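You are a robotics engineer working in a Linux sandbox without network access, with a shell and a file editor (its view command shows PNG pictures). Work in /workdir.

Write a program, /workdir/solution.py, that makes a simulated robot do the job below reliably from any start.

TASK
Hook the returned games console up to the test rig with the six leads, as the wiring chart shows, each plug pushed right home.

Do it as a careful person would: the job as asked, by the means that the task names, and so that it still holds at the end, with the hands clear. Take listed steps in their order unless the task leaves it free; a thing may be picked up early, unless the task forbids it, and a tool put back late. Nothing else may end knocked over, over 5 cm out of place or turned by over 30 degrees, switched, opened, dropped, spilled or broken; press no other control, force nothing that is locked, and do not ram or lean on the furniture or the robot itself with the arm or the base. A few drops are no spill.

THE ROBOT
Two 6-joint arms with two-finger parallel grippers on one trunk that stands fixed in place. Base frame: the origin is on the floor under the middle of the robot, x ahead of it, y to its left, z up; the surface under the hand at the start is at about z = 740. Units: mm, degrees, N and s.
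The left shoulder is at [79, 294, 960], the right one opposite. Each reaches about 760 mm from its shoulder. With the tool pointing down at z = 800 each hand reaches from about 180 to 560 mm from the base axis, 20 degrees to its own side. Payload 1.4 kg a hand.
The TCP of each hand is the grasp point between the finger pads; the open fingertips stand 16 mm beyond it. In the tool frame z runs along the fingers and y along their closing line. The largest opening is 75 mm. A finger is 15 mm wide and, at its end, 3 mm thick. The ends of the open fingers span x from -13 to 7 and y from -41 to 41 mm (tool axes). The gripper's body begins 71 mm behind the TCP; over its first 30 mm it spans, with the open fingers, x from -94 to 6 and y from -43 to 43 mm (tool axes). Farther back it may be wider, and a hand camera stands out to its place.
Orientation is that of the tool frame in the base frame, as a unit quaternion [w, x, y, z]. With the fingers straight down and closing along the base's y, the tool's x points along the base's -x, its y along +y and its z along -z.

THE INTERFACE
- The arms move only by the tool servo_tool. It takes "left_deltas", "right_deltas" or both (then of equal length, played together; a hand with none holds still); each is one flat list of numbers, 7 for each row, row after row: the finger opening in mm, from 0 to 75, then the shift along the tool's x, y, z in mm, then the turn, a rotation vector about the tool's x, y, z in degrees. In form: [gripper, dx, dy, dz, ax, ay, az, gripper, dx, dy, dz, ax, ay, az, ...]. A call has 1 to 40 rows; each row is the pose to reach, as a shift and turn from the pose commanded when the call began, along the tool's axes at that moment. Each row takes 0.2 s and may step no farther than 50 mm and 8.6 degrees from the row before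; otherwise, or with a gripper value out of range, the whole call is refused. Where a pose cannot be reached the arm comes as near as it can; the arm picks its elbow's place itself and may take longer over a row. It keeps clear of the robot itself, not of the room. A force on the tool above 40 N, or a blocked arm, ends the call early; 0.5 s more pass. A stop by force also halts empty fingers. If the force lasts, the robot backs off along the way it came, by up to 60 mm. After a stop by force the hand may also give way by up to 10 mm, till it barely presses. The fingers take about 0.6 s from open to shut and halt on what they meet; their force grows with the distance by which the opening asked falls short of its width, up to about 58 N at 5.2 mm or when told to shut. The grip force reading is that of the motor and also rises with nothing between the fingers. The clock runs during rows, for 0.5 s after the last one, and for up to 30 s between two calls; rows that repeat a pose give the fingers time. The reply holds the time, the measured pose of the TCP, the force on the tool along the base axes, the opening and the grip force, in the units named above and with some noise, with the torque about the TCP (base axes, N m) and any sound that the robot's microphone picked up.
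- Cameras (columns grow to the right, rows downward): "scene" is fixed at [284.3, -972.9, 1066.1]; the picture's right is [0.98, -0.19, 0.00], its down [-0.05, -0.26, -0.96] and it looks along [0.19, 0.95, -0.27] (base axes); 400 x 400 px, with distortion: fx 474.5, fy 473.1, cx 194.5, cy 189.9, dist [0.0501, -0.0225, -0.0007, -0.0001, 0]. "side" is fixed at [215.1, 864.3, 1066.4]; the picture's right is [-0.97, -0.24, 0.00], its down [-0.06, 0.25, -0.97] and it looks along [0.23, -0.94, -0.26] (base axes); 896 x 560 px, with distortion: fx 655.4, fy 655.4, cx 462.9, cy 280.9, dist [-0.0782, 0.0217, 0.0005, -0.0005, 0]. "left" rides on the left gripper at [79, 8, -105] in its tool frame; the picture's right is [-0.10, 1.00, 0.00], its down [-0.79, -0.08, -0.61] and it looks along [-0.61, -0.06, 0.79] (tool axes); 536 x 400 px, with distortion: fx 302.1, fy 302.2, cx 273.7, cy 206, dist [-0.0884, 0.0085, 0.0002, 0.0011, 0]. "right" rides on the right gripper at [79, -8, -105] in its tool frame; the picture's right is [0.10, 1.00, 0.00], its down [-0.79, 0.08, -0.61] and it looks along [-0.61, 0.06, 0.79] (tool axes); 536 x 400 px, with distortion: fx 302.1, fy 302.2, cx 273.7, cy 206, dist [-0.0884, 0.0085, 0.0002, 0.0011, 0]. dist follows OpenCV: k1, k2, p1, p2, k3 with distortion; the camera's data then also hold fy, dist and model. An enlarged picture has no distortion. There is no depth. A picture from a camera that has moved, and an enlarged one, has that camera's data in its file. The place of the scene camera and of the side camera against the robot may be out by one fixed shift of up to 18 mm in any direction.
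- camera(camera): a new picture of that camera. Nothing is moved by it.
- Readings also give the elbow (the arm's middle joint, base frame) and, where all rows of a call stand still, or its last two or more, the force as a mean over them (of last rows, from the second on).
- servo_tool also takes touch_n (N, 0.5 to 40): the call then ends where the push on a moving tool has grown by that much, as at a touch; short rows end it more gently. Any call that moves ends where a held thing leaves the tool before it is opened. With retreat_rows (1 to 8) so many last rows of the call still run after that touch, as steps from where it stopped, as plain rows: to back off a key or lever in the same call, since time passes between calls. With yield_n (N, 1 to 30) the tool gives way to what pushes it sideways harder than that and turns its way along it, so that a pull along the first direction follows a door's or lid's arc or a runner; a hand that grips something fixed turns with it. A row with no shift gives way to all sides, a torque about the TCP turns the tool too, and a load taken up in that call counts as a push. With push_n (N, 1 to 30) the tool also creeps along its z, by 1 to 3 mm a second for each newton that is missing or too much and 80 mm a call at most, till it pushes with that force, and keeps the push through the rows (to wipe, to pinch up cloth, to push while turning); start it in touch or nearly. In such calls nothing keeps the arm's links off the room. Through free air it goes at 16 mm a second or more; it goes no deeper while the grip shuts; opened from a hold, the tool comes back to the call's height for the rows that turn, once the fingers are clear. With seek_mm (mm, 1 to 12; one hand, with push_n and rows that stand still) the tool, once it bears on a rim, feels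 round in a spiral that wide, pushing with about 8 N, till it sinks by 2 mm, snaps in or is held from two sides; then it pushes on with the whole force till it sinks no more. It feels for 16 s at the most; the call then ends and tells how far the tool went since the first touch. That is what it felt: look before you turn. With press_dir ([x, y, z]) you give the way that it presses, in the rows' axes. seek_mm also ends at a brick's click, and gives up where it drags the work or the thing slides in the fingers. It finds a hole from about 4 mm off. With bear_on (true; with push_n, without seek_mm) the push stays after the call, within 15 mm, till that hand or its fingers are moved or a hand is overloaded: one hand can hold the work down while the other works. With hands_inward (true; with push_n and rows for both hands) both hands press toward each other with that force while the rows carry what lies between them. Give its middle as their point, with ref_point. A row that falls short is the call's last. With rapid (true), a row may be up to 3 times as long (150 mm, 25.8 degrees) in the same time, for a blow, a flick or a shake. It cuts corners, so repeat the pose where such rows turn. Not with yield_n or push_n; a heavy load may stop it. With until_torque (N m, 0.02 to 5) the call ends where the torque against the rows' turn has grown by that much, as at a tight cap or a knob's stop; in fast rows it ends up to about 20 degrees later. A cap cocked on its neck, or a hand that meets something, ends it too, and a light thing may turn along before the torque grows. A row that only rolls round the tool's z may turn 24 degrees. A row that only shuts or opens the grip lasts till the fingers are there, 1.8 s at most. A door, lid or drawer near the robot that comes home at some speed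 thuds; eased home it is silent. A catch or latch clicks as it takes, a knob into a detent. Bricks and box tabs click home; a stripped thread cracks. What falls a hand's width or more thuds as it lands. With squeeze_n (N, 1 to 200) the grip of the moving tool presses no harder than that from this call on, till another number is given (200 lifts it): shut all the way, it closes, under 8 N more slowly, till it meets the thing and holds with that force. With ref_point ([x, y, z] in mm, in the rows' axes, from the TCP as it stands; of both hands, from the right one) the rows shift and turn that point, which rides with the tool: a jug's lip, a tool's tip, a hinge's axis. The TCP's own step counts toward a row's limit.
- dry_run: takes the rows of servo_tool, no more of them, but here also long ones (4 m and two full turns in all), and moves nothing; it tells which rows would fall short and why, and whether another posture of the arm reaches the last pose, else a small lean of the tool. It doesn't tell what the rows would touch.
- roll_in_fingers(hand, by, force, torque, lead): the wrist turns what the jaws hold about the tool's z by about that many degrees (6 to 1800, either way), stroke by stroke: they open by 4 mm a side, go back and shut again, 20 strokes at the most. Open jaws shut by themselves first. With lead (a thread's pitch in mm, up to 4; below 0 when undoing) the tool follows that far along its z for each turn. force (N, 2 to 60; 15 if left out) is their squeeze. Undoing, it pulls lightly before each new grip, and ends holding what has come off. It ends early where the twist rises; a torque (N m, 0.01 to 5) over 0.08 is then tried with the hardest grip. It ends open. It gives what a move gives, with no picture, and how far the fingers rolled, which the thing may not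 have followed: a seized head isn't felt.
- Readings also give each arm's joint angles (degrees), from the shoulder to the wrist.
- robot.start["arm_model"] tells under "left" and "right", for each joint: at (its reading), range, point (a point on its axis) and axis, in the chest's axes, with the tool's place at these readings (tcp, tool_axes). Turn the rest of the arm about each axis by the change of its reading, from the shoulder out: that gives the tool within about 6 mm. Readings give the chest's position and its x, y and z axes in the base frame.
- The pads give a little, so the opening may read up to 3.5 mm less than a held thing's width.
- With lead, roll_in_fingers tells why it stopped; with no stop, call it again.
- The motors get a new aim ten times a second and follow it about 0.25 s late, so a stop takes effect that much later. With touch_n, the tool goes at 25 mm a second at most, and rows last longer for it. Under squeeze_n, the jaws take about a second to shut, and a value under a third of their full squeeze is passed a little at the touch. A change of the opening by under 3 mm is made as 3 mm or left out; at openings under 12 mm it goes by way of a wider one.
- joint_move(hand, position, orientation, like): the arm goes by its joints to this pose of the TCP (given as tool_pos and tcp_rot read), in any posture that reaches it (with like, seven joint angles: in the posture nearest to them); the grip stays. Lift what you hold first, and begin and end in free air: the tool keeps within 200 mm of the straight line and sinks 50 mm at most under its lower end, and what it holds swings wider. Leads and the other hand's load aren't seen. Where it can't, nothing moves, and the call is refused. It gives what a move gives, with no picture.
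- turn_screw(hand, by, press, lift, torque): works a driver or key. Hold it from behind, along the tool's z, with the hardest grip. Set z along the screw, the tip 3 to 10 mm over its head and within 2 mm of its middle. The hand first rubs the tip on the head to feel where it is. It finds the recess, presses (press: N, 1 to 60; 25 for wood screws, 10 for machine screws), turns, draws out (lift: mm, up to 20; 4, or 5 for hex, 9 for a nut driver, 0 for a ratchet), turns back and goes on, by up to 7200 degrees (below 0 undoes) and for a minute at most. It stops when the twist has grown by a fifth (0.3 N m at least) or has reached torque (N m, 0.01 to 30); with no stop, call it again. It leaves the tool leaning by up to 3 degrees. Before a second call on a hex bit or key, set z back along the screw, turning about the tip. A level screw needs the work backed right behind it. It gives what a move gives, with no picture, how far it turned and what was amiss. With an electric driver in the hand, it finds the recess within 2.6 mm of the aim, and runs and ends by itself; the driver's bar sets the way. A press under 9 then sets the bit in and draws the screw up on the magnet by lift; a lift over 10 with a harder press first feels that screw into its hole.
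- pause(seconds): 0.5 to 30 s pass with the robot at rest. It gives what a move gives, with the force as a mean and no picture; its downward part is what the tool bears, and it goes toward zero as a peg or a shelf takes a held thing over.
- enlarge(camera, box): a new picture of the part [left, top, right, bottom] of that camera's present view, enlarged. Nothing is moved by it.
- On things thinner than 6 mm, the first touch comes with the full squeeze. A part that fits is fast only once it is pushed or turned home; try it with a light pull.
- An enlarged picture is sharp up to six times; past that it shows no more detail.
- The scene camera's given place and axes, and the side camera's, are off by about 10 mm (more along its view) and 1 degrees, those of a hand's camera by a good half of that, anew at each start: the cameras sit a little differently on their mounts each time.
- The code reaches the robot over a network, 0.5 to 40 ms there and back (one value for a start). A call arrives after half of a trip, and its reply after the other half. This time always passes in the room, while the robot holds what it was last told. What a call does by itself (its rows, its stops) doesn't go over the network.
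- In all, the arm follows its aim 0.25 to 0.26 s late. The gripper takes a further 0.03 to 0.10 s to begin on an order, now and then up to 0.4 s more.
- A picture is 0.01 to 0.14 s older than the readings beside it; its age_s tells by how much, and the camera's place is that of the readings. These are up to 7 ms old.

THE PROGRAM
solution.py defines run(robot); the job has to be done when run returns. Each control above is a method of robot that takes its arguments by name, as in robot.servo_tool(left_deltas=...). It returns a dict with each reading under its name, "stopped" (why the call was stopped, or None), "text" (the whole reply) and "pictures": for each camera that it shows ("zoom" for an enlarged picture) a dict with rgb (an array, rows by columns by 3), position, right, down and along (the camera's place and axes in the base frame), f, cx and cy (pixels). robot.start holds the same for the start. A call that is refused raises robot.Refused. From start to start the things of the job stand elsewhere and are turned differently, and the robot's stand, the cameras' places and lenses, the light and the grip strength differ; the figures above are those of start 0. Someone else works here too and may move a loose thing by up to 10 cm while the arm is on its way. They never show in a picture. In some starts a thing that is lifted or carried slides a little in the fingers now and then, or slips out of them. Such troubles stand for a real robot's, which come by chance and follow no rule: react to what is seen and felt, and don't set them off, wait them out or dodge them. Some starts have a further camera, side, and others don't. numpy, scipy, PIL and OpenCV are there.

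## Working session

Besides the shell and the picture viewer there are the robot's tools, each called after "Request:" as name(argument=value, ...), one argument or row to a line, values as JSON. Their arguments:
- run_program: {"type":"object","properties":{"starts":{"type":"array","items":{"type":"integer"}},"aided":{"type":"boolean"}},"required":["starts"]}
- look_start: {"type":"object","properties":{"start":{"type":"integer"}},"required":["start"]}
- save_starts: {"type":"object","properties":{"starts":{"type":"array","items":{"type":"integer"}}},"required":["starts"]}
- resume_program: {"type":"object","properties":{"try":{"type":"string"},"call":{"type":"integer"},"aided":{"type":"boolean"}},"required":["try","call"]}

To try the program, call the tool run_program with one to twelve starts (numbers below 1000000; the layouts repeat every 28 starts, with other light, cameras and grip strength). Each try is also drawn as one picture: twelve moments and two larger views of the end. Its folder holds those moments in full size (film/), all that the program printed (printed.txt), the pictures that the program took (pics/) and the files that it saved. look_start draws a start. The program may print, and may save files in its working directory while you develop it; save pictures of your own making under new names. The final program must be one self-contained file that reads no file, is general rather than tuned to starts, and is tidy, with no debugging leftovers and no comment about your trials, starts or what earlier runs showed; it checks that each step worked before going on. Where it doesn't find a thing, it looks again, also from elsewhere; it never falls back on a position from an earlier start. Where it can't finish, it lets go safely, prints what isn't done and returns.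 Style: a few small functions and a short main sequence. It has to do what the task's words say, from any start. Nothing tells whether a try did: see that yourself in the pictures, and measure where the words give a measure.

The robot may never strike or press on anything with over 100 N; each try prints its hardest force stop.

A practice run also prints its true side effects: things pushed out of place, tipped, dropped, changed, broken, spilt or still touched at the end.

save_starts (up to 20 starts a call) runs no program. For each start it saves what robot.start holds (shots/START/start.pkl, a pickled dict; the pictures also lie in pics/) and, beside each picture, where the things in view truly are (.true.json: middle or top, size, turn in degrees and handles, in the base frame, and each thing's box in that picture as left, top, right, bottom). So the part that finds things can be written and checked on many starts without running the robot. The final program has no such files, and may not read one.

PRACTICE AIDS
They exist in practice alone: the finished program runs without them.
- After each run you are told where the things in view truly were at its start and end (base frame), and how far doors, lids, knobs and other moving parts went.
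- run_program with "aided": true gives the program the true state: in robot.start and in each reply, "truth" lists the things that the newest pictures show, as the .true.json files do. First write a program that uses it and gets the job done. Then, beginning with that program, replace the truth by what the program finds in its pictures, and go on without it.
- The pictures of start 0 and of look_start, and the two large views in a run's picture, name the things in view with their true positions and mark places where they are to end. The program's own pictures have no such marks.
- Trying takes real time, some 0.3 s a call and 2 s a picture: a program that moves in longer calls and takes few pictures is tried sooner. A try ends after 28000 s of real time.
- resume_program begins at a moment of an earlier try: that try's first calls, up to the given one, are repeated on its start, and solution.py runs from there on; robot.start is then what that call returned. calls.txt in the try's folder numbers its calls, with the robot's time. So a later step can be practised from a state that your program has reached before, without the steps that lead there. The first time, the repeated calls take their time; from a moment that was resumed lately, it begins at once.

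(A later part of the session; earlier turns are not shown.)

```bash
cd /workdir && cat src/a_head.py src/b_view.py src/c_face.py
```

```text
"""Wire the games console to the test rig with the six leads.

Lengths are in mm, angles in degrees, poses are 4 x 4 matrices.  A plug's frame has its origin in the middle of the
body's front, x toward the tip and z up.  A socket's frame has its origin on the box's face, x into the box, z up.
"""
import itertools
from collections import namedtuple
from contextlib import suppress

import cv2
import numpy as np
from PIL import Image, ImageDraw, ImageFont
from scipy.spatial.transform import Rotation

Lead = namedtuple("Lead", "name hand body tip hole cable glow")
Socket = namedtuple("Socket", "face y lead label light_label")

# body: length, width, height; tip: its length; hole: width and height, or a diameter; cable: its length;
# glow: by how much the light on a held plug's upper edge makes it look higher than it is
BLACK = Lead("black", "left", (32, 13, 13), 10, (7.0,), 370, 0)
RED = Lead("red", "left", (34, 21, 12), 9, (15.6, 6.1), 366, 0.4)
GREEN = Lead("green", "left", (28, 12, 12), 14, (4.9,), 288, 0.4)
WHITE = Lead("white", "right", (32, 17, 10), 9, (13.8, 6.2), 280, 0.8)
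BLUE = Lead("blue", "right", (32, 17, 10), 9, (13.8, 6.2), 370, 0.5)
YELLOW = Lead("yellow", "right", (30, 15, 14), 14, (13.5, 9.6), 375, 0.4)
LEADS = (BLACK, RED, GREEN, WHITE, BLUE, YELLOW)
PLAIN = (BLACK, WHITE)

# The wiring chart, with each socket's place along the console's face or along the row of the rig's boxes.
SOCKETS = (
    Socket("console", 115, BLACK, "DC IN", False), Socket("rig", 412, BLACK, "DC OUT", True),
    Socket("console", 69, RED, "VIDEO", False), Socket("rig", 307.2, RED, "VIDEO IN", True),
    Socket("console", 23, GREEN, "AUDIO", False), Socket("rig", 232, GREEN, "AUDIO IN", True),
    Socket("console", -23, WHITE, "USB 1", False), Socket("rig", -210.2, WHITE, "DRIVE", False),
    Socket("console", -69, BLUE, "USB 2", False), Socket("rig", -310, BLUE, "STICK", True),
    Socket("console", -115, YELLOW, "NET", False), Socket("rig", -412, YELLOW, "NET IN", True),
)
LETTER_WIDTH = {" ": 3.26, "I": 3.26, "1": 6.55, "2": 6.55, "T": 7.2, "E": 7.85, "S": 7.85, "V": 7.85, "O": 9.15}
# Stretches of the console's top edge and ends, which no plug hides: y and z of their middles, and of their normals.
CONSOLE_EDGES = ([(y, 23.9, 0, 1) for y in range(-135, 136, 30)]
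                 + [(148.7 * side, z, side, 0) for side in (-1, 1) for z in (-16, -4, 8)])
BENCH = 740
SOCKET_HEIGHT = 34


class Setback(Exception):
    """A step didn't work out."""


class Crowded(Setback):
    """A plug can't be gripped where it lies."""


def check(condition, trouble, kind=Setback):
    if not condition:
        raise kind(trouble)


# ---------------------------------------------------------------- geometry

def pose(shift=(0, 0, 0), turn=(0, 0, 0)):
    T = np.eye(4)
    T[:3, :3] = Rotation.from_rotvec(np.radians(turn)).as_matrix()
    T[:3, 3] = shift
    return T


def offset(A, B):
    """The shift and turn that lead from pose A to pose B, in A's axes."""
    D = np.linalg.solve(A, B)
    return np.r_[D[:3, 3], np.degrees(Rotation.from_matrix(D[:3, :3]).as_rotvec())]


def moved(T, step):
    return T @ pose(step[:3], step[3:])


def apply(T, points):
    return np.asarray(points, float) @ T[:3, :3].T + T[:3, 3]


def unit(v):
    return v / (np.linalg.norm(v, axis=-1, keepdims=True) + 1e-12)


def heading(T):
    return np.degrees(np.arctan2(T[1, 0], T[0, 0]))


def roll_of(T):
    return np.degrees(np.arctan2(T[2, 1], T[2, 2]))


def ticks(middle, half, step):
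    return middle - step * np.arange(-round(half / step), round(half / step) + 1)


def grid(us, vs):
    return np.meshgrid(np.asarray(us, float), np.asarray(vs, float))


# ---------------------------------------------------------------- pictures

class View:
    """A picture with its camera, and a mask of what hides the scene in it."""

    def __init__(self, picture):
        self.rgb = cv2.GaussianBlur(picture["rgb"].astype(np.float32), (0, 0), 0.6)
        axes = Rotation.from_matrix(np.array([picture[k] for k in ("right", "down", "along")]).T)
        self.camera = pose(picture["position"], np.degrees(axes.as_rotvec()))
        self.focus = np.array([picture["f"], picture.get("fy", picture["f"])])
        self.centre = np.array([picture["cx"], picture["cy"]])
        self.dist = np.asarray(picture.get("dist", np.zeros(5)), float)
        self.clear = np.ones(self.rgb.shape[:2], np.uint8)

    @property
    def eye(self):
        return self.camera[:3, 3]

    def pixel(self, points):
        d = (points - self.eye) @ self.camera[:3, :3]
        x, y = np.moveaxis(np.clip(d[..., :2] / np.maximum(d[..., 2:], 1), -1.8, 1.8), -1, 0)
        k1, k2, p1, p2, _ = self.dist
        r2 = x * x + y * y
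        k = 1 + k1 * r2 + k2 * r2 * r2
        bent = [x * k + 2 * p1 * x * y + p2 * (r2 + 2 * x * x), y * k + 2 * p2 * x * y + p1 * (r2 + 2 * y * y)]
        return np.stack(bent, -1) * self.focus + self.centre

    def scale(self, point):
        """Pixels to the millimetre at that point."""
        return self.focus[0] / ((point - self.eye) @ self.camera[:3, 2])

    def sample(self, pixels):
        """The colours at these pixels, and whether each is a clear sight of the scene."""
        u, v = pixels[..., 0].astype(np.float32), pixels[..., 1].astype(np.float32)
        return (cv2.remap(self.rgb, u, v, cv2.INTER_LINEAR, borderMode=cv2.BORDER_REPLICATE),
                cv2.remap(self.clear, u, v, cv2.INTER_NEAREST) > 0)

    def hide(self, corners):
        """Mask the convex solid with these corners."""
        cv2.fillConvexPoly(self.clear, cv2.convexHull(np.round(self.pixel(corners)).astype(np.int32)), 0)


def solve_pose(view, start, prior, spread, points, pixels, normals, noise):
    """The pose near the prior at which each model point lies on its pixel, as measured along its normal."""
    def misses(x):
        return ((view.pixel(apply(moved(prior, x), points)) - pixels) * normals).sum(1) / noise

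    x = offset(prior, start)
    for width in (30, 10, 5, 3, 2, 2):
        r = misses(x)
        J = np.array([misses(x + 0.01 * e) - r for e in np.eye(6)]).T / 0.01
        weighted = J.T / (1 + (r / width) ** 2)
        x = x - np.linalg.solve(weighted @ J + np.diag(np.power(spread, -2.0)), weighted @ r + x / np.square(spread))
    return moved(prior, x), np.abs(misses(x))


# ---------------------------------------------------------------- the boxes' faces

LABEL_MARK, PLUG_MARK = -20, 4  # how high over its hole a socket's label is, and the front edge of a plug in it


def draw_socket(socket):
    """How a socket looks with its label and plate: 10 pixels to the mm, the hole at column 400 and row 300."""
    tile = np.full((700, 800), 190 if socket.face == "console" else 80 if socket.light_label else 150, np.uint8)
    if socket.face == "rig":
        tile[300 - 124:300 + 125, 400 - 191:400 + 192] = 200
    half = np.round(np.array(socket.lead.hole) * 5).astype(int)
    if len(half) == 1:
        cv2.circle(tile, (400, 300), int(half[0]), 60, -1)
    else:
        tile[300 - half[1]:301 + half[1], 400 - half[0]:401 + half[0]] = 60
    ink = Image.new("L", tile.shape[::-1])
    widths = [10 * LETTER_WIDTH.get(letter, 8.5) for letter in socket.label]
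    for letter, left, width in zip(socket.label, 397 - sum(widths) / 2 + np.cumsum([0] + widths), widths):
        ImageDraw.Draw(ink).text((left + width / 2, 541), letter, 255, ImageFont.load_default(110), "ms", stroke_width=3)
    return np.float32(tile + np.asarray(ink) / 255 * ((200.0 if socket.light_label else 50.0) - tile))


TILES = {socket: draw_socket(socket) for socket in SOCKETS}


def marks(socket):
    """Patches by which a socket is known, as (y, z, half width, half height) from its hole."""
    half = sum(LETTER_WIDTH.get(letter, 8.5) for letter in socket.label) / 2
    found = [(0, 0, socket.lead.hole[0] / 2 + 3, socket.lead.hole[-1] / 2 + 3)]
    found += [(y, LABEL_MARK, 7, 6) for y in np.linspace(4 - half, half - 4, int(half / 4.2) + 1)]
    if socket.face == "rig":
        found += [(17 * i, 10 * k, 6, 5) for i in (-1, 1) for k in (-1, 1)]
    return found


def masked_match(image, seen, patch):
    """The correlation of a patch with the seen part of an image at each shift."""
    def slide(a, b):
        return cv2.matchTemplate(a, b, cv2.TM_CCORR)

    m = seen.astype(np.float32)
    image, patch, ones = (image - image.mean()) * m, patch - patch.mean(), np.ones_like(patch)
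    n = slide(m, ones) + 1e-3
    a, b = slide(image, ones), slide(m, patch)
    image_spread = np.maximum(slide(image * image, ones) - a * a / n, 0) + 2 * n
    patch_spread = np.maximum(slide(m, patch * patch) - b * b / n, 1e-3)
    enough = (n > 0.55 * patch.size) & (patch_spread > 0.55 * (patch * patch).sum())
    return np.where(enough, (slide(image, patch) - a * b / n) / np.sqrt(image_spread * patch_spread), -1)


def face_window(view, frame, mark, reach, step):
    """The colours round a mark's place on a face, seen square on, and which of them are in clear sight."""
    y, z, wide, high = mark
    ys, zs = grid(ticks(y, wide + reach, step), ticks(z, high + reach, step))
    return view.sample(view.pixel(apply(frame, np.stack([0 * ys, ys, zs], -1))))


def best_shift(image, seen, patch, step, least):
    """How far from the image's middle the patch is found, and how like it is there, or None."""
    score = masked_match(image, seen, patch)
    row, col = np.unravel_index(score.argmax(), score.shape)
    near = score[row - 1:row + 2, col - 1:col + 2]
    if score[row, col] < least or near.shape != (3, 3) or near.min() < 0:
        return None
    peak = [0.5 * (a - c) / (a - 2 * b + c - 1e-9) for a, b, c in (near[1], near[:, 1])]
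    return *(step * (np.array(score.shape[::-1]) // 2 - (col, row) - peak)), score[row, col]


def match_mark(view, frame, socket, mark, reach, step):
    """How far from its supposed place on the face a socket's mark is seen, and how like it is, or None."""
    (y, z, wide, high), (colours, seen) = mark, face_window(view, frame, mark, reach, step)
    if seen.sum() * step ** 2 < 2 * wide * high:
        return None
    us, vs = grid(400 - 10 * ticks(y, wide, step), 300 - 10 * ticks(z, high, step))
    blur = 10 * max(1.2 / view.scale(frame[:3, 3]) ** 1.3, 0.6 * step)
    patch = cv2.remap(cv2.GaussianBlur(TILES[socket], (0, 0), min(blur, 15)), np.float32(us), np.float32(vs), 1)
    return best_shift(cv2.GaussianBlur(colours[..., 1], (0, 0), 0.5), seen, patch, step, 0.62 if z else 0.88)


def match_seated(view, frame, lead, reach, step):
    """The same for the front of a brightly coloured plug that sits in the socket."""
    mark = 0, PLUG_MARK, lead.body[1] / 2 + 5, 7
    colours, seen = face_window(view, frame, mark, reach, step)
    if lead in PLAIN or not seen.any():
        return None
    eye, solid = apply(np.linalg.inv(frame), view.eye), body_corners(lead, -0.15)
    shadow = eye[1:] + (solid - eye)[:, 1:] * eye[0] / (eye[0] - solid[:, :1])
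    half = np.round(np.divide(mark[2:], step)).astype(int)
    hull = cv2.convexHull(np.int32(16 * ((mark[:2] - shadow) / step + half)))
    patch = cv2.GaussianBlur(cv2.fillConvexPoly(np.zeros(2 * half[::-1] + 1, np.float32), hull, 1, shift=4), (0, 0), 1)
    return best_shift(np.float32(100 * likeness(colours, lead, np.median(colours[seen], 0))), seen, patch, step, 0.85)


def agreeing(matches, slack):
    """The best set of matches that one shift, with a slight turn and scale, explains."""
    own = matches[:, 0] + 1j * matches[:, 1]
    seen = own + matches[:, 2] + 1j * matches[:, 3]
    apart, seen_apart = own - own[:, None], seen - seen[:, None]
    stretch = (seen_apart + 1e-6) / (apart + 1e-6)
    fits = abs(stretch[..., None] * apart[:, None] - seen_apart[:, None]) < slack + 0.02 * abs(apart[:, None])
    fits = (fits & (abs(stretch - 1) < 0.08 * slack)[..., None]).reshape(-1, len(own))
    return matches[fits[(fits @ (matches[:, 4] - 0.5)).argmax()]]


def match_edges(view, frame, socket, reach):
    """For the console's edges that are seen near their places: the point, its pixel, the normal there and the noise."""
    across, along = grid(np.arange(-reach, reach, 0.2), range(-5, 6))
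    for y, z, *normal in CONSOLE_EDGES if socket.face == "console" else ():
        point, normal, way = np.array([(0, y - socket.y, z), (0, *normal), (0, *normal[::-1])])
        colours, seen = view.sample(view.pixel(apply(frame, point + across[..., None] * normal + along[..., None] * way)))
        slope = np.gradient(np.log(np.median(colours[..., 1], 0) + 10), 0.2)
        slope = slope if normal[2] else abs(slope)
        if seen.all() and slope.max() > 0.08 and 3 < slope.argmax() < len(slope) - 4:
            weight = np.maximum(slope - 0.6 * slope.max(), 0) * (abs(across[0] - across[0, slope.argmax()]) < 2)
            pixel, farther = view.pixel(apply(frame, point + weight @ across[0] / weight.sum() * normal + [0 * way, way]))
            noise = view.scale(apply(frame, point)) * (0.3 if normal[2] else 0.6)
            yield point, pixel, unit((farther - pixel)[::-1] * (1, -1)), noise


def match_marks(view, frame, socket, reach, step):
    """For the marks that agree on a face, twice each: the point, its pixel, a direction and the noise along it."""
    found = []
    for other in (other for other in SOCKETS if other.face == socket.face):
        y, own = other.y - socket.y, frame @ pose((0, other.y - socket.y, 0))
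        matches = [(y + mark[0], mark[1], match_mark(view, own, other, mark, reach, step)) for mark in marks(other)]
        matches += [(y, PLUG_MARK, match_seated(view, own, other.lead, reach, step))] * (other is not socket)
        found += [(y, z, *match) for y, z, match in matches if match]
    for y, z, dy, dz, _ in agreeing(np.array(found), 3 * step) if len(found) > 1 else ():
        noise = view.scale(apply(frame, (0, y, z))) * {LABEL_MARK: 1.1 * step, PLUG_MARK: 0.8}.get(z, 0.35 * step)
        for direction in np.eye(2):
            yield (-0.5 * (z == 0), y, z), view.pixel(apply(frame, (0, y + dy, z + dz))), direction, noise


def fit_socket(view, socket, prior, spread, reach):
    """A socket's pose within reach of the prior, by all the marks on its face, and how many of them agree."""
    frame = prior
    for reach, step in ((reach, 0.6), (min(reach, 6), 0.5), (2, 0.3)):
        marked = list(match_marks(view, frame, socket, reach, step))
        if not marked:
            return prior, 0
        edges = list(match_edges(view, frame, socket, min(reach + 1, 6))) if reach <= 8 else []
        frame, misses = solve_pose(view, frame, prior, spread, *map(np.array, zip(*marked, *edges)))
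    return frame, (misses[:len(marked)].reshape(-1, 2).max(1) < 3).sum() + (misses[len(marked):] < 2).sum() // 3
```

```bash
cd /workdir && cat src/d_plug.py src/d_spot.py src/e_hand.py
```

```text
# ---------------------------------------------------------------- plugs

ROUNDING = 1.5  # of a body's edges
RIM = 0.2  # the shaded rim by which a body looks smaller than it is
MAP_STEP = 1.5  # a pixel's size in a map of the bench


def corners(low, high):
    return np.array(list(itertools.product(*zip(low, high))), float)


def body_corners(lead, margin=0.0, tip=0.0, boot=0.0):
    length, width, height = lead.body
    high = np.array([tip, width / 2, height / 2]) + margin
    return corners(np.array([-length - boot, -width / 2, -height / 2]) - margin, high)


def silhouette(view, plug, solid, rounding):
    """Points round a box with rounded edges as the view sees it, with their outward normals, in the plug's frame."""
    ring = solid[cv2.convexHull(np.float32(view.pixel(apply(plug, solid))), returnPoints=False).ravel()]
    sides, sight = np.roll(ring, -1, 0) - ring, apply(np.linalg.inv(plug), view.eye) - ring
    outward = unit(np.cross(sides, sight))
    outward *= np.sign((outward * (ring - solid.mean(0))).sum(1))[:, None]
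    points, normals = [], []
    for start, side, normal, before, ray in zip(ring, sides, outward, np.roll(outward, 1, 0), sight):
        shares = np.linspace(0, 1, int(np.clip(np.linalg.norm(np.cross(side, unit(ray))), 2, 14)))
        points += [start] + [start + share * side for share in shares]
        normals += [unit(normal + before)] + [normal] * len(shares)
    return np.array(points) + rounding * np.array(normals), np.array(normals)


def outline(view, lead, plug):
    """The part of the body's silhouette that the cable's boot doesn't hide."""
    points, normals = silhouette(view, plug, body_corners(lead, -ROUNDING), ROUNDING - RIM)
    boot = apply(plug, np.outer(np.arange(1, 16), [-1, 0, 0]) + [-lead.body[0], 0, 0])
    apart = np.linalg.norm(view.pixel(apply(plug, points))[:, None] - view.pixel(boot), axis=2).min(1)
    free = apart > 4 * view.scale(boot[0])
    return points[free], normals[free]


def held_outline(view, lead, plug):
    """The outline with little of the sides, which the fingers crowd.

    Black and white plugs are hard to tell from the boxes, so theirs takes in the crease between top and rear.
    """
    (length, width, height), (points, normals) = lead.body, outline(view, lead, plug)
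    kept = (abs(normals[:, 1]) < 0.8) | (np.arange(len(points)) % 3 == 0)
    crease = np.linspace(*((1.4 - length, y, height / 2 - 0.2) for y in (2 - width / 2, width / 2 - 2)), 12 * (lead in PLAIN))
    across = np.tile((-0.7, 0, -0.7) if lead is WHITE else (0.7, 0, 0.7), (len(crease), 1))
    return np.vstack([points[kept], crease]), np.vstack([normals[kept], across])


def tip_outline(view, lead, plug):
    """The part of the tip's silhouette that the body doesn't hide."""
    half = np.array([lead.hole[0], lead.hole[-1]]) / 2 - 1.3
    points, normals = silhouette(view, plug, corners((0, *-half), (lead.tip - 0.5, *half)), 0.5)
    body = cv2.convexHull(np.float32(view.pixel(apply(plug, body_corners(lead, 0.5)))))
    free = [cv2.pointPolygonTest(body, pixel.tolist(), False) < 0 for pixel in view.pixel(apply(plug, points))]
    return points[free], normals[free]


def likeness(rgb, lead, bench):
    """From 0 to 1, how much these colours are like the lead's; bench is the colour of the lit bench."""
    r, g, b = np.moveaxis(np.log((rgb + 6) / (bench + 6)), -1, 0)
    tint = np.maximum(np.maximum(r, g), b) - np.minimum(np.minimum(r, g), b)
    grey = np.clip(2 - tint / 0.2, 0, 1)
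    return np.clip({"red": (r - g - 0.5 * abs(g - b)) / 0.5, "green": (g - np.maximum(r, b)) / 0.25,
                    "blue": (np.minimum(b - r, 2 * (b - g))) / 0.5, "yellow": (np.minimum(r, g) - b - 0.1) / 0.6,
                    "black": grey * (-g - 0.45) / 0.45, "white": grey * (g - 0.03) / 0.25}[lead.name], 0, 1)


def contrast(one, other):
    return np.linalg.norm((one - other) / (one + other + 30), axis=-1)


def edge_strengths(view, lead, bench, trust, pixels, normals, steps):
    """How much like the plug's border the picture is at each of the steps along each normal."""
    spots = pixels[:, None] + steps[:, None] * normals[:, None]
    (inner, seen), (outer, seen_too) = (view.sample(spots + 1.2 * k * normals[:, None]) for k in (-1, 1))
    change, drop = contrast(inner, outer), likeness(inner, lead, bench) - likeness(outer, lead, bench)
    return change, np.tanh(change / 0.08) * (0.6 + trust * drop) * (seen & seen_too)


def fit_plug(view, lead, prior, spread, tries, bench, held=False):
    """The pose of a plug in a view and the share of its outline that is seen there.

    Of the tries, each a step from the prior, those whose outlines lie best on the picture's edges are refined.
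    A held plug turns about the pads, and any other about its front.
    """
    def shapes(plug):
        found = [shape(view, lead, plug @ pose(-pivot)) for shape in (held_outline if held else outline, tip_outline)]
        return [(points - pivot, normals) for points, normals in found]

    def projected(plug, points, normals):
        pixels = view.pixel(apply(plug, points))
        return pixels, unit(view.pixel(apply(plug, points + 0.1 * normals)) - pixels)

    def support(plug, shape, slack):
        if len(shape[0]) == 0:
            return 0.0, 0.0
        steps = np.linspace(-slack, slack, 5) * scale
        change, strength = edge_strengths(view, lead, bench, trust, *projected(plug, *shape), steps)
        return np.tanh(change / 0.08).max(1).mean(), strength.max(1).mean()

    def score(plug, body, tip, slack):
        strain = np.square(offset(prior, plug) / spread).sum()
        return support(plug, body, slack)[1] + 0.015 * len(tip[0]) ** 0.8 * support(plug, tip, 0.7)[0] - 0.012 * strain

    def refined(plug):
        for reach in (1.6, 1.0, 0.6, 0.5):
            points, normals = shapes(plug)[0]
            pixels, normals = projected(plug, points, normals)
            steps = np.arange(-1, 1, 0.5 / max(reach * scale, 2.5)) * max(reach * scale, 2.5)
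            change, strength = edge_strengths(view, lead, bench, trust, pixels, normals, steps)
            best = (strength * np.sqrt(change) * (1 - 0.4 * (steps / steps[0]) ** 2)).argmax(1)
            at = np.arange(len(best)), best
            weight = np.maximum(change - 0.6 * change[at][:, None], 0) * (abs(steps - steps[best][:, None]) < 2)
            pixels = pixels + normals * (weight @ steps / (weight.sum(1) + 1e-9))[:, None]
            good = strength[at] > 0.15
            plug, misses = solve_pose(view, plug, prior, np.divide(spread, 3), points[good], pixels[good],
                                      normals[good], max(0.15 * scale, 0.4))
        seen = max(view.sample(pixels[None])[1].sum(), 0.4 * len(pixels))
        share = np.minimum(strength[at][good] / 0.6, 1)[misses < 2].sum() / seen
        return score(plug, *shapes(plug), 0.25), plug @ pose(-pivot), share

    pivot, trust = held * np.array([8 - lead.body[0], 0, 0]), 0.4 if held and lead in PLAIN else 1
    scale, prior = view.scale(prior[:3, 3]), prior @ pose(pivot)
    rolled = {roll: shapes(prior @ pose(turn=(roll, 0, 0))) for roll in set(tries[:, 3])}
    scores = np.array([score(moved(prior, step), *rolled[step[3]], 0.7) for step in tries])
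    fits = []
    while len(fits) < 5 and scores.max() > -9:
        step = tries[scores.argmax()]
        fits.append(refined(moved(prior, step)))
        scores[np.linalg.norm((tries - step) * (1, 1, 1, 0.15, 0.4, 0.3), axis=1) < 3.2] = -9
    return max(fits, key=lambda fit: fit[0])[1:]


def plug_shapes(like, lead):
    """Where a map of likeness shows a plug with its cable behind it, as (score, place, way) in complex numbers."""
    def along(us, vs):
        """The likeness on these lines of each try, as an array of tries by us by vs."""
        spots = np.complex64((tries[:, None, None] + ways[:, None, None] * np.add.outer(us, 1j * np.array(vs))) / MAP_STEP)
        flat = spots.reshape(len(tries), -1)
        return cv2.remap(like, flat.real.copy(), flat.imag.copy(), cv2.INTER_LINEAR).reshape(spots.shape)

    length, width, height = lead.body
    blobs = cv2.GaussianBlur(like, (0, 0), 4 / MAP_STEP) - cv2.GaussianBlur(like, (0, 0), 14 / MAP_STEP)
    shifts = np.add.outer(np.arange(-10, 11, 2) + length / 2, [-2j, 0, 2j]).ravel()
    ways = np.repeat(np.exp(1j * np.radians(np.arange(0, 360, 5))), len(shifts))
    lengthwise = np.linspace(2 - length, -2, 10)
    for row, col in np.argwhere((blobs > 0.15) & (blobs == cv2.dilate(blobs, np.ones((19, 19))))):
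        tries = MAP_STEP * (col + 1j * row) + ways * np.resize(shifts, len(ways))
        body = sum(along(lengthwise, [2 - size / 2, 0, size / 2 - 2]).mean(1).min(1) for size in (width, height)) / 2
        sides = along(lengthwise, [-width / 2 - 8, width / 2 + 8]).mean(1).max(1)
        ahead = along(np.arange(lead.tip + 7, lead.tip + 20, 3), [-3, 0, 3]).max(2).mean(1)
        rear = along(-length - np.arange(8, 32, 3), [-9, -3, -1.5, 0, 1.5, 3, 9])
        shoulders = rear[..., [0, -1]].max(2).mean(1)
        cable = rear[..., 1:-1].max(2).mean(1) - shoulders
        scores = (body - np.max([sides, ahead, shoulders], 0)) * (0.5 + 0.5 * np.clip(2 * cable, 0, 1)) + 0.1 * cable
        yield scores.max(), tries[scores.argmax()], ways[scores.argmax()]


def spot_plugs(view, lead, height):
    """The places on a bench of that height that look like a plug of this lead, as (score, pose), the best first."""
    xs, ys = grid(np.arange(150, 600, MAP_STEP), view.eye[1] + np.arange(-260, 260, MAP_STEP))
    points = np.stack([xs, ys, np.full_like(xs, height + lead.body[2] / 2)], -1)
    colours, seen = view.sample(view.pixel(points))
    colours[~seen] = np.median(colours[seen], 0)
    bench, found = np.float32(cv2.medianBlur(np.uint8(colours), 41)), []
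    for sheen in (1, 1.3):
        for score, place, way in plug_shapes(np.float32(likeness(colours, lead, sheen * bench) * seen), lead):
            plug = pose(points[0, 0] + (place.real, place.imag, 0), (0, 0, np.angle(way, True)))
            if score > 0.25 and view.sample(view.pixel(apply(plug, body_corners(lead, 1, 6, 10)))[None])[1].all():
                found.append((score, plug))
    return sorted(found, key=lambda spot: -spot[0])


def turned_round(lead, plug):
    return plug @ pose((-lead.body[0], 0, 0), (0, 0, 180))


def cable_over(view, lead, plug, bench):
    """The share of a plug's length along which another lead's cable is seen on top of it."""
    length, width, height = lead.body
    xs, ys = grid(np.arange(-length, 0, 0.5), np.arange(-width / 2, width / 2, 0.5))
    colours = view.sample(view.pixel(apply(plug, np.stack([xs, ys, 0 * xs + height / 2], -1))))[0]
    likes = [cv2.blur(np.float32(likeness(colours, other, bench)), (7, 7)) for other in LEADS if other is not lead]
    return (np.max(likes, 0)[3:-3] > 0.7).any(0).mean()


def cable_behind(view, lead, plug):
    """From 0 to 1, how clearly a strand of the lead's colour is seen behind a plug's body."""
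    xs, ys = grid(-lead.body[0] - np.arange(15, 28, 2), range(-35, 36))
    colours, seen = view.sample(view.pixel(apply(plug, np.stack([xs, ys, 0 * xs - 1], -1))))
    strand = np.clip(np.minimum(*(contrast(colours, np.roll(colours, k, 0)) for k in (-5, 5))) / 0.3, 0, 1)
    like = np.maximum(*(likeness(colours, lead, np.median(colours[abs(ys) < wide], 0)) for wide in (12, 36)))
    return (strand * like * seen)[abs(ys[:, 0]) < 8].max(0).mean()

# ---------------------------------------------------------------- arms

JOINTS = [0, 1, 3, 4, 5, 6]
FRICTION = np.array([0.26, 0.95, 0.55, 0.35, 0.4, 0.33])  # how far each joint trails its aim
RUN_UP = np.array([1.3, 3, 2.6, 1.8, 1.6, 1.5])  # how far each joint has to turn till it trails steadily
MOST_SAG = np.array([2, 2.5, 2.5, 6, 6, 4])  # how far each joint's aim may be set off against a load
STIFFNESS = np.array([80, 80, 80, 10, 10, 10])  # N m to the radian
FINGER = ((16, -7, 2.6), (0, -17, 5.2), (-16, -29, 9.2), (-52, -57, 23), (-71, -94, 25))  # z, front x, thickness
FINGER_BACK = 6.5
FINGERTIP = 16.5  # how far below the TCP the leaning fingers end
TILT = 25  # the fingers' forward lean on a plug, which keeps them off the boxes
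MOST_LEAN = 48  # how far the fingers may lean sideways on the bench


def tool_at(point, yaw=0.0, tilt=0.0):
    return pose(point, (0, 0, yaw)) @ pose(turn=(0, 180 - tilt, 0))


def finger_pieces(opening, margin):
    """The corners of convex pieces that make up the fingers, in the tool's frame."""
    for side, ends in itertools.product((-1, 1), zip(FINGER, FINGER[1:])):
        yield np.array([(x, side * (opening / 2 + y), z + margin) for z, front, thick in ends
                        for x in (front - margin, FINGER_BACK + margin) for y in (-margin, thick + margin)])


class Hand:
    """One arm with its gripper and camera.  Its poses are those that the motors read."""

    def __init__(self, robot, side):
        self.robot, self.side, self.sign = robot, side, 1 if side == "left" else -1
        self.model = {key: np.array(value, float) for key, value in robot.start["arm_model"][side].items()}
        self.chest = np.round(robot.start["chest position"])
        self.snapped, self.grip, self.lag, self.drive, self.sags = False, 75, np.zeros(6), np.zeros(6), [np.zeros(6)]
        self.read(robot.start)
        self.aim, self.aim_known = self.tool, False
        self.lens = View(robot.start["pictures"][side])
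        self.told_mount = self.mount = None
        self.bench, self.faces, self.turns = None, {}, {}

    def call(self, control, **arguments):
        try:
            reply = getattr(self.robot, control)(**arguments)
        except self.robot.Refused as refusal:
            raise Setback(str(refusal)) from refusal
        self.snapped |= "snap" in str(reply.get("heard"))
        if reply.get('heard'): say('  HEARD', control, reply['heard'])  # DEV
        return reply

    def read(self, reply):
        w, x, y, z = reply[self.side + "_tcp_rot"]
        self.tool = pose(reply[self.side + "_tool_pos"], np.degrees(Rotation.from_quat([x, y, z, w]).as_rotvec()))
        self.force = np.array(reply[self.side + "_wrist_force"])  # DEV
        self.opening = reply[self.side + "_width"]
        self.posture = list(reply[self.side + "_joint angles"])
        self.joints = np.array(self.posture)[JOINTS]
        self.stopped = reply.get("stopped") or "out of reach" in reply.get("text", "")
        self.reply = reply  # DEV

    def forward(self, joints):
        """The tool's pose at these joint angles, and how it shifts and turns for a degree of each."""
        T, axes, pivots = pose(self.chest), [], []
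        for k, angle in zip(JOINTS, joints):
            axis, pivot = unit(self.model["axis"][k]), self.model["point"][k]
            axes.append(T[:3, :3] @ axis)
            pivots.append(apply(T, pivot))
            T = T @ pose(pivot, axis * (angle - self.model["at"][k])) @ pose(-pivot)
        T = T @ pose(self.model["tcp"], np.degrees(Rotation.from_matrix(self.model["tool_axes"].T).as_rotvec()))
        return T, np.c_[np.radians(np.cross(axes, T[:3, 3] - pivots)), axes].T

    def inverse(self, tool):
        joints = self.joints.copy()
        for _ in range(30):
            T, J = self.forward(joints)
            step = np.linalg.lstsq(J, (offset(T, tool).reshape(2, 3) @ T[:3, :3].T).ravel(), rcond=None)[0]
            joints += step * min(1, 20 / (abs(step).max() + 1e-9))
            if abs(step).max() < 1e-3:
                break
        return (joints + 180) % 360 - 180

    def jump(self, tool):
        """Go by the joints, in free air."""
        x, y, z, w = Rotation.from_matrix(tool[:3, :3]).as_quat().tolist()
        self.read(self.call("joint_move", hand=self.side, position=tool[:3, 3].tolist(), orientation=[w, x, y, z],
                            like=self.posture))
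        self.aim, self.aim_known = tool, not self.stopped

    def send(self, *aims, speed=150, grip=None, wait=0, may_stop=False):
        """Lead the arm's aim through these poses."""
        self.grip = self.grip if grip is None else grip
        path = [self.aim]
        for aim in aims:
            start, step = path[-1], offset(path[-1], aim)
            rows = int(max(np.linalg.norm(step[:3]) / (0.2 * speed), np.linalg.norm(step[3:]) / max(8, speed / 30))) + 1
            path += [moved(start, step * (k + 1) / rows) for k in range(rows)]
        path = path[1:] + path[-1:] * wait
        for first in range(0, len(path), 40):
            part = path[first:first + 40]
            rows = [float(value) for aim in part for value in (self.grip, *offset(self.aim, aim))]
            self.read(self.call("servo_tool", **{self.side + "_deltas": rows}, rapid=speed > 250))
            self.aim = part[-1]
            if self.stopped:
                say('  STOP', self.reply['stopped'], [l for l in self.reply['text'].split('\n') if 'out of reach' in l])  # DEV
                self.aim, self.aim_known = self.tool, False
                check(may_stop, "the arm was stopped")
                return

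    def rise(self):
        """Go up into free air, and there make sure of the aim."""
        if self.aim[2, 3] < 830:
            self.send(pose((0, 0, 850 - self.aim[2, 3])) @ self.aim, may_stop=True)
        if not self.aim_known:
            with suppress(Setback):
                self.jump(pose((0, 0, np.clip(870 - self.tool[2, 3], -10, 15))) @ self.tool)

    def travel(self, tool, may_stop=False):
        """Rise and go to a pose with open fingers, turning the way round that the wrist can."""
        self.rise()
        self.lag = np.median(self.sags, 0) + self.drive
        midway = self.forward((self.joints + self.inverse(tool)) / 2)[0]
        midway[:3, 3] = (self.aim + tool)[:3, 3] / 2
        self.send(midway, tool, speed=240, grip=75, may_stop=may_stop)

    def strain(self, tool):
        """By how many degrees a joint would leave its handy range at this pose; below 0 where there's some to spare."""
        joints, (low, high) = self.inverse(tool), self.model["range"][JOINTS].T
        if abs(offset(self.forward(joints)[0], tool)).max() > 1:
            return 99
        return max(24 - joints[2], joints[2] - high[2] + 15, *(low + 3 - joints), *(joints - high + 3))

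    def can_reach(self, tool):
        return self.strain(tool) < 0

    def line_up(self, tool, run, within, tries):
        """Come to rest at a pose after a run, so that each joint's friction is taken up for going on that way."""
        goal = self.inverse(tool)
        run_up = goal - self.inverse(pose(np.negative(run)) @ tool)
        drive, run_up = np.sign(run_up) * FRICTION, np.sign(run_up) * np.maximum(abs(run_up), RUN_UP)
        self.lag, self.drive = self.lag - self.drive + drive, drive
        for _ in range(tries):
            self.send(*(self.forward(goal + self.lag - share * run_up)[0] for share in (1, 1, *np.linspace(1, 0, 9))))
            error, miss = goal - self.inverse(self.tool), self.tool[:3, 3] - tool[:3, 3]
            self.lag += np.clip(error, -2, 2) * np.clip(abs(error) / 0.3, 0.5, 1)
            self.lag = drive + np.clip(self.lag - drive, -MOST_SAG, MOST_SAG)
            say('   line', miss, self.lag - self.drive)  # DEV
            if np.linalg.norm(np.cross(miss, unit(run))) < within and np.linalg.norm(miss) < 3 * within:
                self.sags.append(self.lag - drive)
                break
        check(np.linalg.norm(miss) < 16, "the hand is held back")

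    def aim_for(self, tool, push=(0, 0, 0), point=(0, 0, 0)):
        """The aim that brings the lined-up tool to a pose, and makes a point of it push there with a force."""
        joints = self.inverse(tool)
        wrench = np.r_[push, np.cross(tool[:3, :3] @ point, push) * np.radians(1)]
        torque = np.degrees(self.forward(joints)[1].T @ wrench) / 1000
        return self.forward(joints + self.lag + np.degrees(torque / STIFFNESS))[0]

    def relax(self):
        """Stop pushing on what the tool holds or touches."""
        self.send(self.forward(self.inverse(self.tool) + self.lag - self.drive)[0], speed=240, may_stop=True)

    def view(self, picture):
        """A picture of this hand's camera, with the fingers masked."""
        view = View(picture)
        if self.mount is None:
            self.told_mount = self.mount = np.linalg.solve(self.tool, view.camera)
        view.tool = view.camera @ np.linalg.inv(self.told_mount)
        view.camera = view.tool @ self.mount
        for piece in (*finger_pieces(self.opening, 0.3), corners((-94, -62, -85), (9, 62, -58))):
            view.hide(apply(view.tool, piece))
        return view

    def look(self, at=None, span=0):
        """The camera's whole view, or an enlarged one that reaches span mm to each side of a point."""
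        if at is None:
            return self.view(self.call("camera", camera=self.side)["pictures"][self.side])
        self.lens.camera, size = self.tool @ self.mount, np.array(self.lens.rgb.shape[1::-1])
        half = size / 2 * np.clip(2 * span * self.lens.scale(at) / size[0], 1 / 6, 0.98)
        middle = np.clip(self.lens.pixel(at), half, size - half)
        box = np.round(np.r_[middle - half, middle + half]).astype(int).tolist()
        return self.view(self.call("enlarge", camera=self.side, box=box)["pictures"]["zoom"])

    def find_fingertips(self, views):
        """Learn where the camera sits against the open fingers, from views in which only they stay the same."""
        slopes, angles = grid(np.arange(-0.55, 0.55, 0.001), np.radians(np.arange(20, 44, 0.05)))
        rays = np.stack([-np.sin(angles), slopes, np.cos(angles)], -1)
        image = np.max([v.sample(v.pixel(v.eye + 99 * rays @ v.tool[:3, :3].T))[0].mean(2) for v in views], 0)
        dark = np.uint8(image < (np.percentile(image, 60) + np.percentile(image, 4)) / 2)
        dark = cv2.morphologyEx(dark, cv2.MORPH_OPEN, np.ones((51, 1)))
        tips = []
        for columns in (slopes[0] < 0, slopes[0] >= 0):
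            _, parts = cv2.connectedComponents(dark * columns)
            finger = parts == np.bincount(parts[-1][parts[-1] > 0]).argmax()
            row = np.argmax(finger.sum(1) > 6) + 20
            tips.append((angles[row, 0], slopes[row][finger[row]].mean()))
        (angle, slope), (skew, spread) = np.mean(tips, 0), np.subtract(tips[1], tips[0])
        sight = np.array([-np.sin(angle), slope, np.cos(angle)])
        self.mount = pose(turn=-np.degrees(skew / spread) * sight) @ self.mount
        self.mount[:3, 3] = (FINGER_BACK, 0, 11.3) - sight * (self.opening + 2.9) / spread
        say('camera roll', -np.degrees(skew / spread), self.mount[:3, 3] - self.told_mount[:3, 3])  # DEV
        self.bench = np.median(views[1].rgb[:150].reshape(-1, 3), 0)
```

```bash
cd /workdir && cat src/f_find.py src/g_pick.py
```

```text
# ---------------------------------------------------------------- finding things

def park(hand):
    hand.travel(tool_at((330, hand.sign * 480, 900)), may_stop=True)


def look_from(hand, point, tilt):
    """A view with the open hand at a point, leaning forward by the tilt or as much more as the arm needs."""
    for tool in (tool_at(point, 0, tilt + more) for more in range(0, 30, 4)):
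        if hand.can_reach(tool):
            hand.travel(tool, may_stop=True)
            break
    return hand.look()


def squared(view, seen):
    """Where the hand would have to go to reach the origin of a frame that is seen turned, though it stands square."""
    return view.tool[:3, 3] + (seen[:3, 3] - view.tool[:3, 3]) @ seen[:3, :3]


def note_face(hand, view, socket, seen):
    """Keep the place of the middle of a socket's face, and the turn with which this hand sees it."""
    hand.faces[socket.face] = squared(view, seen) - (0, socket.y, 0)
    hand.turns[socket.face] = pose(-seen[:3, 3]) @ seen


def search_socket(view, socket, guess):
    """The best fit of a socket near the guess or beside it, and the number of marks that agree with it."""
    best = guess, 0
    for z, y in itertools.product((0, 25, -25), (0, -35, 35, -70, 70, -105, 105, -140, 140)):
        fit = fit_socket(view, socket, guess @ pose((0, y, z)), (20, 40, 20, 4, 4, 5), 24)
        best = max(best, fit, key=lambda fit: fit[1])
        if best[1] >= 20:
            break
    return best


def find_face(hand, name, guess):
    """Find the rig's or the console's face round about a guess at its middle.  Tells whether it was found."""
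    socket = sorted((socket for socket in SOCKETS if socket.face == name), key=lambda s: -hand.sign * s.y)[1]
    guess = guess + (0, socket.y, 0)
    for x, y, least in ((-115, -40, 17), (-95, 10, 16), (-125, -130, 15), (-125, 60, 15), (-160, -80, 14), (-95, -60, 12)):
        view = look_from(hand, (guess[0] + x, guess[1] + hand.sign * y, 847), 20)
        seen, count = search_socket(view, socket, pose(guess))
        say(name, 'face', offset(np.eye(4), seen), count)  # DEV
        if count >= least:
            note_face(hand, view, socket, seen)
            return True
    return False


def bench_height(hand):
    """The height of the bench as this hand's motors would read it."""
    return hand.faces["rig"][2] - SOCKET_HEIGHT


def room_before_boxes(hand, points):
    """How far each of these points lies in front of the boxes."""
    console, rig = hand.faces["console"], hand.faces["rig"]
    limit = np.where(abs(points[..., 1] - rig[1]) < 475, rig[0], 999)
    return np.where(abs(points[..., 1] - console[1]) < 160, console[0], limit) - points[..., 0]


def survey(hand, shift=0):
    """Views of the bench on this hand's side, set right by the turn with which the hand sees the boxes."""
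    ys = [hand.sign * max(hand.sign * hand.faces["rig"][1] + y + 2 * shift, y / 2 - 25) for y in (440, 255, 70)]
    views = [look_from(hand, (x + shift, y, z), tilt)
             for x, z, tilt, way in ((310, 915, -10, 1), (368, 910, 0, -1), (425, 905, 11, 1)) for y in ys[::way]]
    for view in views:
        view.camera = pose(view.tool[:3, 3]) @ hand.turns["rig"].T @ pose(-view.tool[:3, 3]) @ view.camera
    return views


def may_be_loose(hand, lead, plug, ports):
    """Whether a plug that is seen there would lie on the open bench, and not in one of the ports."""
    middle = apply(plug, (-lead.body[0] / 2, 0, 0))
    plugged = abs(heading(plug)) < 35 and any(np.linalg.norm((middle - port)[:2]) < 55 for port in ports)
    return middle[0] > 160 and room_before_boxes(hand, middle) > -12 and not plugged


def loose_plugs(hand, views, lead, ports=()):
    """The likely places of the lead's loose plugs, the likeliest first."""
    found = []
    spots = [spot for view in views for spot in spot_plugs(view, lead, bench_height(hand))]
    for score, plug in sorted(spots, key=lambda spot: -spot[0]):
        same = [spot for spot in found if np.linalg.norm(spot[1][:3, 3] - plug[:3, 3]) < 50]
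        score *= np.clip(room_before_boxes(hand, plug[:3, 3]) / 30, 0.3, 1)
        if same:
            same[0][0] += 0.3 * score * (same[0][1][:3, 0] @ plug[:3, 0] > 0.8)
        elif may_be_loose(hand, lead, plug, ports):
            found.append([score, plug])
    found.sort(key=lambda spot: (abs(spot[1][1, 3] - hand.faces["rig"][1]) > 550, -spot[0]))
    say(lead.name, [(round(float(s), 2), *np.r_[p[:2, 3], heading(p)].astype(int).tolist()) for s, p in found[:4]])  # DEV
    return [plug for _, plug in found]


def both_ends(lead, plugs):
    """The ends of a lead that lies stretched out: the likeliest of these plugs, and the one that goes with it."""
    if not plugs:
        return []
    length = lead.cable + 2 * lead.body[0] + 20
    opposite = plugs[0] @ pose((-length, 0, 0), (0, 0, 180))
    others = [plug for plug in plugs if plug[:3, 0] @ opposite[:3, 0] > 0.5
              and -70 < np.linalg.norm(plug[:3, 3] - plugs[0][:3, 3]) - length < 35]
    return [plugs[0], (others + [opposite])[0]]


def lane(ends):
    """Points along a lead that lies stretched out between these ends."""
    return np.linspace(ends[0][:2, 3], ends[1][:2, 3], 50) if ends else np.zeros((50, 2))


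def clearance(taken, point):
    """How far a point lies from the nearest of these points on the bench."""
    return np.linalg.norm(np.reshape(taken, (-1, 2)) - point[:2], axis=1).min(initial=99)


def width_kept(hand, views, lead, own, other):
    """The least share of its width that a lead's cable shows near another's lane: little, where it passes under."""
    spine = np.linspace(*((*own[k], bench_height(hand) + 3) for k in (4, -5)), 400)
    points, shares = spine[:, None] + np.outer(np.arange(-60, 60, 0.75), (1, 0, 0)), [1]
    near = np.array([clearance(other, point) < 50 for point in spine])
    for view in views:
        colours, seen = view.sample(view.pixel(points))
        rows = seen.all(1) & (abs(spine[:, 1] - view.eye[1]) < 170)
        if (rows & near).sum() > 30:
            like = likeness(colours, lead, np.float32(cv2.medianBlur(np.uint8(colours), 41)))
            widths = (like * (room_before_boxes(hand, points) > 15)).sum(1)
            shares.append(widths[rows & near].min() / (np.percentile(widths[rows], 40) + 1))
    return min(shares)


def crossings(hands, views, ends):
    """The pairs of leads of which the first passes under the second."""
    kept = {(a, b): width_kept(hands[a.hand], views[a.hand], a, lane(ends[a]), lane(ends[b]))
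            for a, b in itertools.permutations(LEADS, 2)
            if ends[a] and ends[b] and min(clearance(lane(ends[a]), point) for point in lane(ends[b])) < 12}
    return [(a, b) for a, b in kept if kept[a, b] < min(0.4, kept[b, a] - 0.25)]


# ---------------------------------------------------------------- picking up

def steps(xs=(0,), ys=(0,), zs=(0,), rolls=(0,), pitches=(0,), yaws=(0,)):
    return np.array(list(itertools.product(xs, ys, zs, rolls, pitches, yaws)), float)


def level(plug):
    return pose(plug[:3, 3], (0, 0, heading(plug)))


def grip_spot(lead, plug):
    return apply(plug, (6 - lead.body[0], 0, 0))


def hold_on(lead, back=-4, opening=0, lean=0, yaw=0, tilt=TILT):
    """The tool's pose in a plug's frame, with the fingertips as low as its underside, so far back from its rear."""
    rise = FINGERTIP - lead.body[2] / 2 + opening / 4 * abs(np.sin(np.radians(lean)))
    return pose((-lead.body[0] - back, 0, 0), (lean, 0, 0)) @ tool_at((0, 0, rise), yaw, tilt)


def finger_room(hand, tool, opening):
    """How far the fingers stay from the boxes at this pose of the tool near the bench."""
    points = np.vstack([np.linspace(piece[:4], piece[4:], 8).reshape(-1, 3) for piece in finger_pieces(opening, 0)])
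    points = apply(tool, points)
    return room_before_boxes(hand, points[points[:, 2] < points[:, 2].min() + 62]).min()


def plan_hold(hand, lead, plug, back, opening, roll, *angles):
    """The hold on a lying plug that leans most nearly by the roll within the arm's reach, and its room to the boxes."""
    options = []
    for lean, yaw, tilt in itertools.product(*angles):
        hold = hold_on(lead, back, opening, roll + lean, yaw, tilt)
        room = finger_room(hand, level(plug) @ hold, opening)
        options.append((abs(lean) + min(1.3 * abs(yaw), 33) + tilt + 3 * max(0, 4 - room), hold, room))
        PX.info[id(hold)] = int(roll + lean), yaw, tilt  # DEV
    for _, hold, room in sorted(options, key=lambda option: option[0]):
        if all(hand.can_reach(pose((0, 0, z)) @ level(plug) @ hold) for z in (0, 90)):
            say('  hold', back, PX.info[id(hold)], room)  # DEV
            return hold, room
    return None, -np.inf


def marked_roll(plug):
    return roll_of(plug) if abs(roll_of(plug)) > 12 else 0


def plan_grip(hand, lead, plug, tilt=TILT):
    if abs(roll_of(plug)) > MOST_LEAN:
        return None, -np.inf
    return plan_hold(hand, lead, plug, -4, lead.body[1] + 16, marked_roll(plug),
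                     (0, -6, 6, -12, 12), (0, -12, 12, -22, 22), (tilt, TILT + 10))


def plan_pinch(hand, lead, plug, back=12):
    return plan_hold(hand, lead, plug, back, 18, np.clip(marked_roll(plug) / 3, -17, 17),
                     (0, -9, 9, -18, 18), (0, -15, 15, 180), (TILT, TILT + 10))


def tool_over(hand, lead, plug, height):
    """The tool's pose at that height over a grip on a plug or a pinch of its cable, kept off the boxes."""
    hold = plan_grip(hand, lead, plug)[0]
    hold = plan_pinch(hand, lead, plug)[0] if hold is None else hold
    check(hold is not None, "the plug is out of reach")
    tool = level(plug) @ hold
    return pose(height * upward(tool) + (min(0, room_before_boxes(hand, plug[:3, 3]) - 45), 0, 0)) @ tool


def upward(tool):
    """The steepest way up between the fingers, for a millimetre of height."""
    return (np.array([0, 0, 1]) - tool[2, 1] * tool[:3, 1]) / (1 - tool[2, 1] ** 2)


def fit_rolled(view, lead, plug, bench):
    """A fit near this pose that allows for any roll of the plug and for a wrong distance from the camera."""
    sight = np.r_[unit(apply(np.linalg.inv(level(plug)), view.eye)), 0, 0, 0]
    tries = steps(range(-8, 9, 2), range(-4, 5, 2), rolls=range(-75, 91, 15))
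    plug, share = fit_plug(view, lead, level(plug), (14, 8, 10, 60, 3.5, 8),
                           np.vstack([tries + far * sight for far in range(-24, 37, 12)]), bench)
    alike = 90 if len(lead.hole) == 1 else 180
    return plug @ pose(turn=(-alike * round(roll_of(plug) / alike), 0, 0)), share


def see_lying(hand, lead, plug, span, reach, turn):
    """The pose of a plug that lies within reach and turn of this one, the share of its outline seen, and the view."""
    view = hand.look(apply(plug, (-lead.body[0] / 2, 0, 0)), span)
    yaws = range(-12, 13, 6) if turn > 3 else (0,)
    tries = steps(range(-reach - 2, reach + 3, 2), range(-reach, reach + 1, 2), yaws=yaws)
    tries[:, :3] = tries[:, :3] @ level(plug)[:3, :3].T @ plug[:3, :3]
    seen, share = fit_plug(view, lead, plug, (reach + 2, reach, 5, turn, turn, 2 * turn), tries, hand.bench)
    if share < 0.85:
        other = fit_rolled(view, lead, seen, hand.bench)
        say('  rolled', share, offset(level(seen), other[0]), other[1])  # DEV
        seen, share = other if other[1] > max(share + 0.1, 0.78) else (seen, share)
    say('  plug', seen[:3, 3], heading(seen), int(roll_of(seen)), offset(plug, seen), share)  # DEV
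    check(share > 0.45, "no plug is seen there")
    return seen, share, view


def hover(hand, lead, plug, ports):
    """Go over a loose plug that lies about there.  Gives its pose from close by, and whether a cable runs along it."""
    for _ in range(2):
        hand.travel(tool_over(hand, lead, level(plug), 90) @ pose((15, 0, 0)))
        near = [spot for spot in spot_plugs(hand.look(), lead, bench_height(hand))
                if np.linalg.norm((spot[1] - plug)[:3, 3]) < 60 and may_be_loose(hand, lead, spot[1], ports)]
        plug = max([(0, plug), *near], key=lambda spot: spot[0] + 0.15 * spot[1][:3, 0] @ plug[:3, 0])[1]
        plug, share, view = see_lying(hand, lead, plug, 60, 16, 3.5)
        rear, front = (cable_behind(view, lead, level(end)) for end in (plug, turned_round(lead, plug)))
        say('  tail', rear, len(near), front)  # DEV
        sure = share > 0.9 or share + max(rear, front) - min(rear, front) / 2 > 1.25
        check(sure or share > 0.7, "what lies there isn't the plug")
        check(may_be_loose(hand, lead, plug, ports), "that plug isn't a loose one")
        if sure and rear > front - 0.35:
            hand.grip = lead.body[1] + 30
            hand.line_up(tool_over(hand, lead, plug, 60), (6, 0, -35), 1.5, 1)
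            plug, _, view = see_lying(hand, lead, plug, 50, 8, 2)
            return plug, cable_over(view, lead, plug, hand.bench) > 0.5
        plug = turned_round(lead, plug)
    raise Setback("it's unclear which way the plug points")


def close_on(hand, lead, plug, hold, room, opening, leeway):
    """Lower the fingers to the bench at a hold on the plug and shut them.  Gives the plug's pose in the tool's frame."""
    hand.grip, down = opening, (0 if room > 12 else 0.43, 0, 0) - upward(level(plug) @ hold)
    hand.line_up(pose(-18 * down) @ level(plug) @ hold, 35 * down, 1.5, 3)
    plug = see_lying(hand, lead, plug, 36, 6, 1.5)[0]
    goal = level(plug) @ hold
    for depth in (-7, 5, 9, 13):
        hand.send(hand.aim_for(pose(depth * down) @ goal), speed=30)
        miss = (hand.tool - goal)[:3, 3] - min(depth, 0) * down
        say('  down', depth, miss @ goal[:3, 1], miss[2], 'room', room)  # DEV
        check(abs(miss @ goal[:3, 1]) < leeway and miss[2] < leeway, "something is in the fingers' way", Crowded)
        if depth > 0 and miss[2] + depth > 2.5:
            break
    held = np.linalg.solve(hand.tool, plug)
    hand.send(hand.aim, grip=0, wait=3)
    say('  width', hand.opening - lead.body[1])  # DEV
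    return held


def grips(hand, lead):
    return -3 < hand.opening - lead.body[1] < 1


def pick_up(hand, lead, plug, tilt):
    """Take the plug that lies there by its sides.  Gives its pose in the tool's frame."""
    hold, room = plan_grip(hand, lead, plug, tilt)
    check(room > -2, "there is no room for the fingers", Crowded)
    held = close_on(hand, lead, plug, hold, room, lead.body[1] + 16, 6.5)
    check(grips(hand, lead), "the plug isn't squarely between the fingers", Crowded)
    hand.send(pose((0, 0, 75)) @ hand.aim, speed=100)
    middle, way = apply(held, (-lead.body[0] / 2, 0, 0)) * (1, 0, 1), unit(held[:3, 0] * (1, 0, 1))
    return pose(middle + way * lead.body[0] / 2, (0, np.degrees(np.arctan2(-way[2], way[0])), 0))


def laid_flat(hand, aim, plug, place):
    """The aim that lays a plug, taken up with this aim, at a place, and as nearly upright as the hand can turn it."""
    for share in np.linspace(1, 0, 11):
        goal = place @ pose(turn=(-share * marked_roll(plug), 0, 0)) @ np.linalg.solve(level(plug), aim)
        leaning = np.degrees(np.arcsin(abs(goal[2, 1])))
        if leaning < MOST_LEAN and finger_room(hand, goal, 25) > 0 and hand.can_reach(goal):
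            break
    say('  flat', int(roll_of(plug)), share, leaning)  # DEV
    return goal


def let_go(hand):
    """Open the fingers a little and draw them up and away."""
    if hand.grip == 0:
        hand.send(hand.aim, grip=hand.opening + 10, wait=2, may_stop=True)
    if hand.aim[2, 3] < 820:
        clear = pose(30 * unit(upward(hand.aim)) - (6, 0, 0)) @ hand.aim
        hand.send(clear, pose((-14, 0, 850 - clear[2, 3])) @ clear, speed=100, may_stop=True)


def put_back(hand, place):
    """Lay the held plug where the tool took it up."""
    off_boxes = pose((-max(0, 80 - room_before_boxes(hand, hand.tool[:3, 3])), 0, 0)) @ hand.aim
    over = pose((min(0, off_boxes[0, 3] - place[0, 3]), 0, 75)) @ place
    hand.send(off_boxes, pose((0, 0, over[2, 3] - off_boxes[2, 3])) @ off_boxes, over, pose((0, 0, -70)) @ over, speed=120)
```

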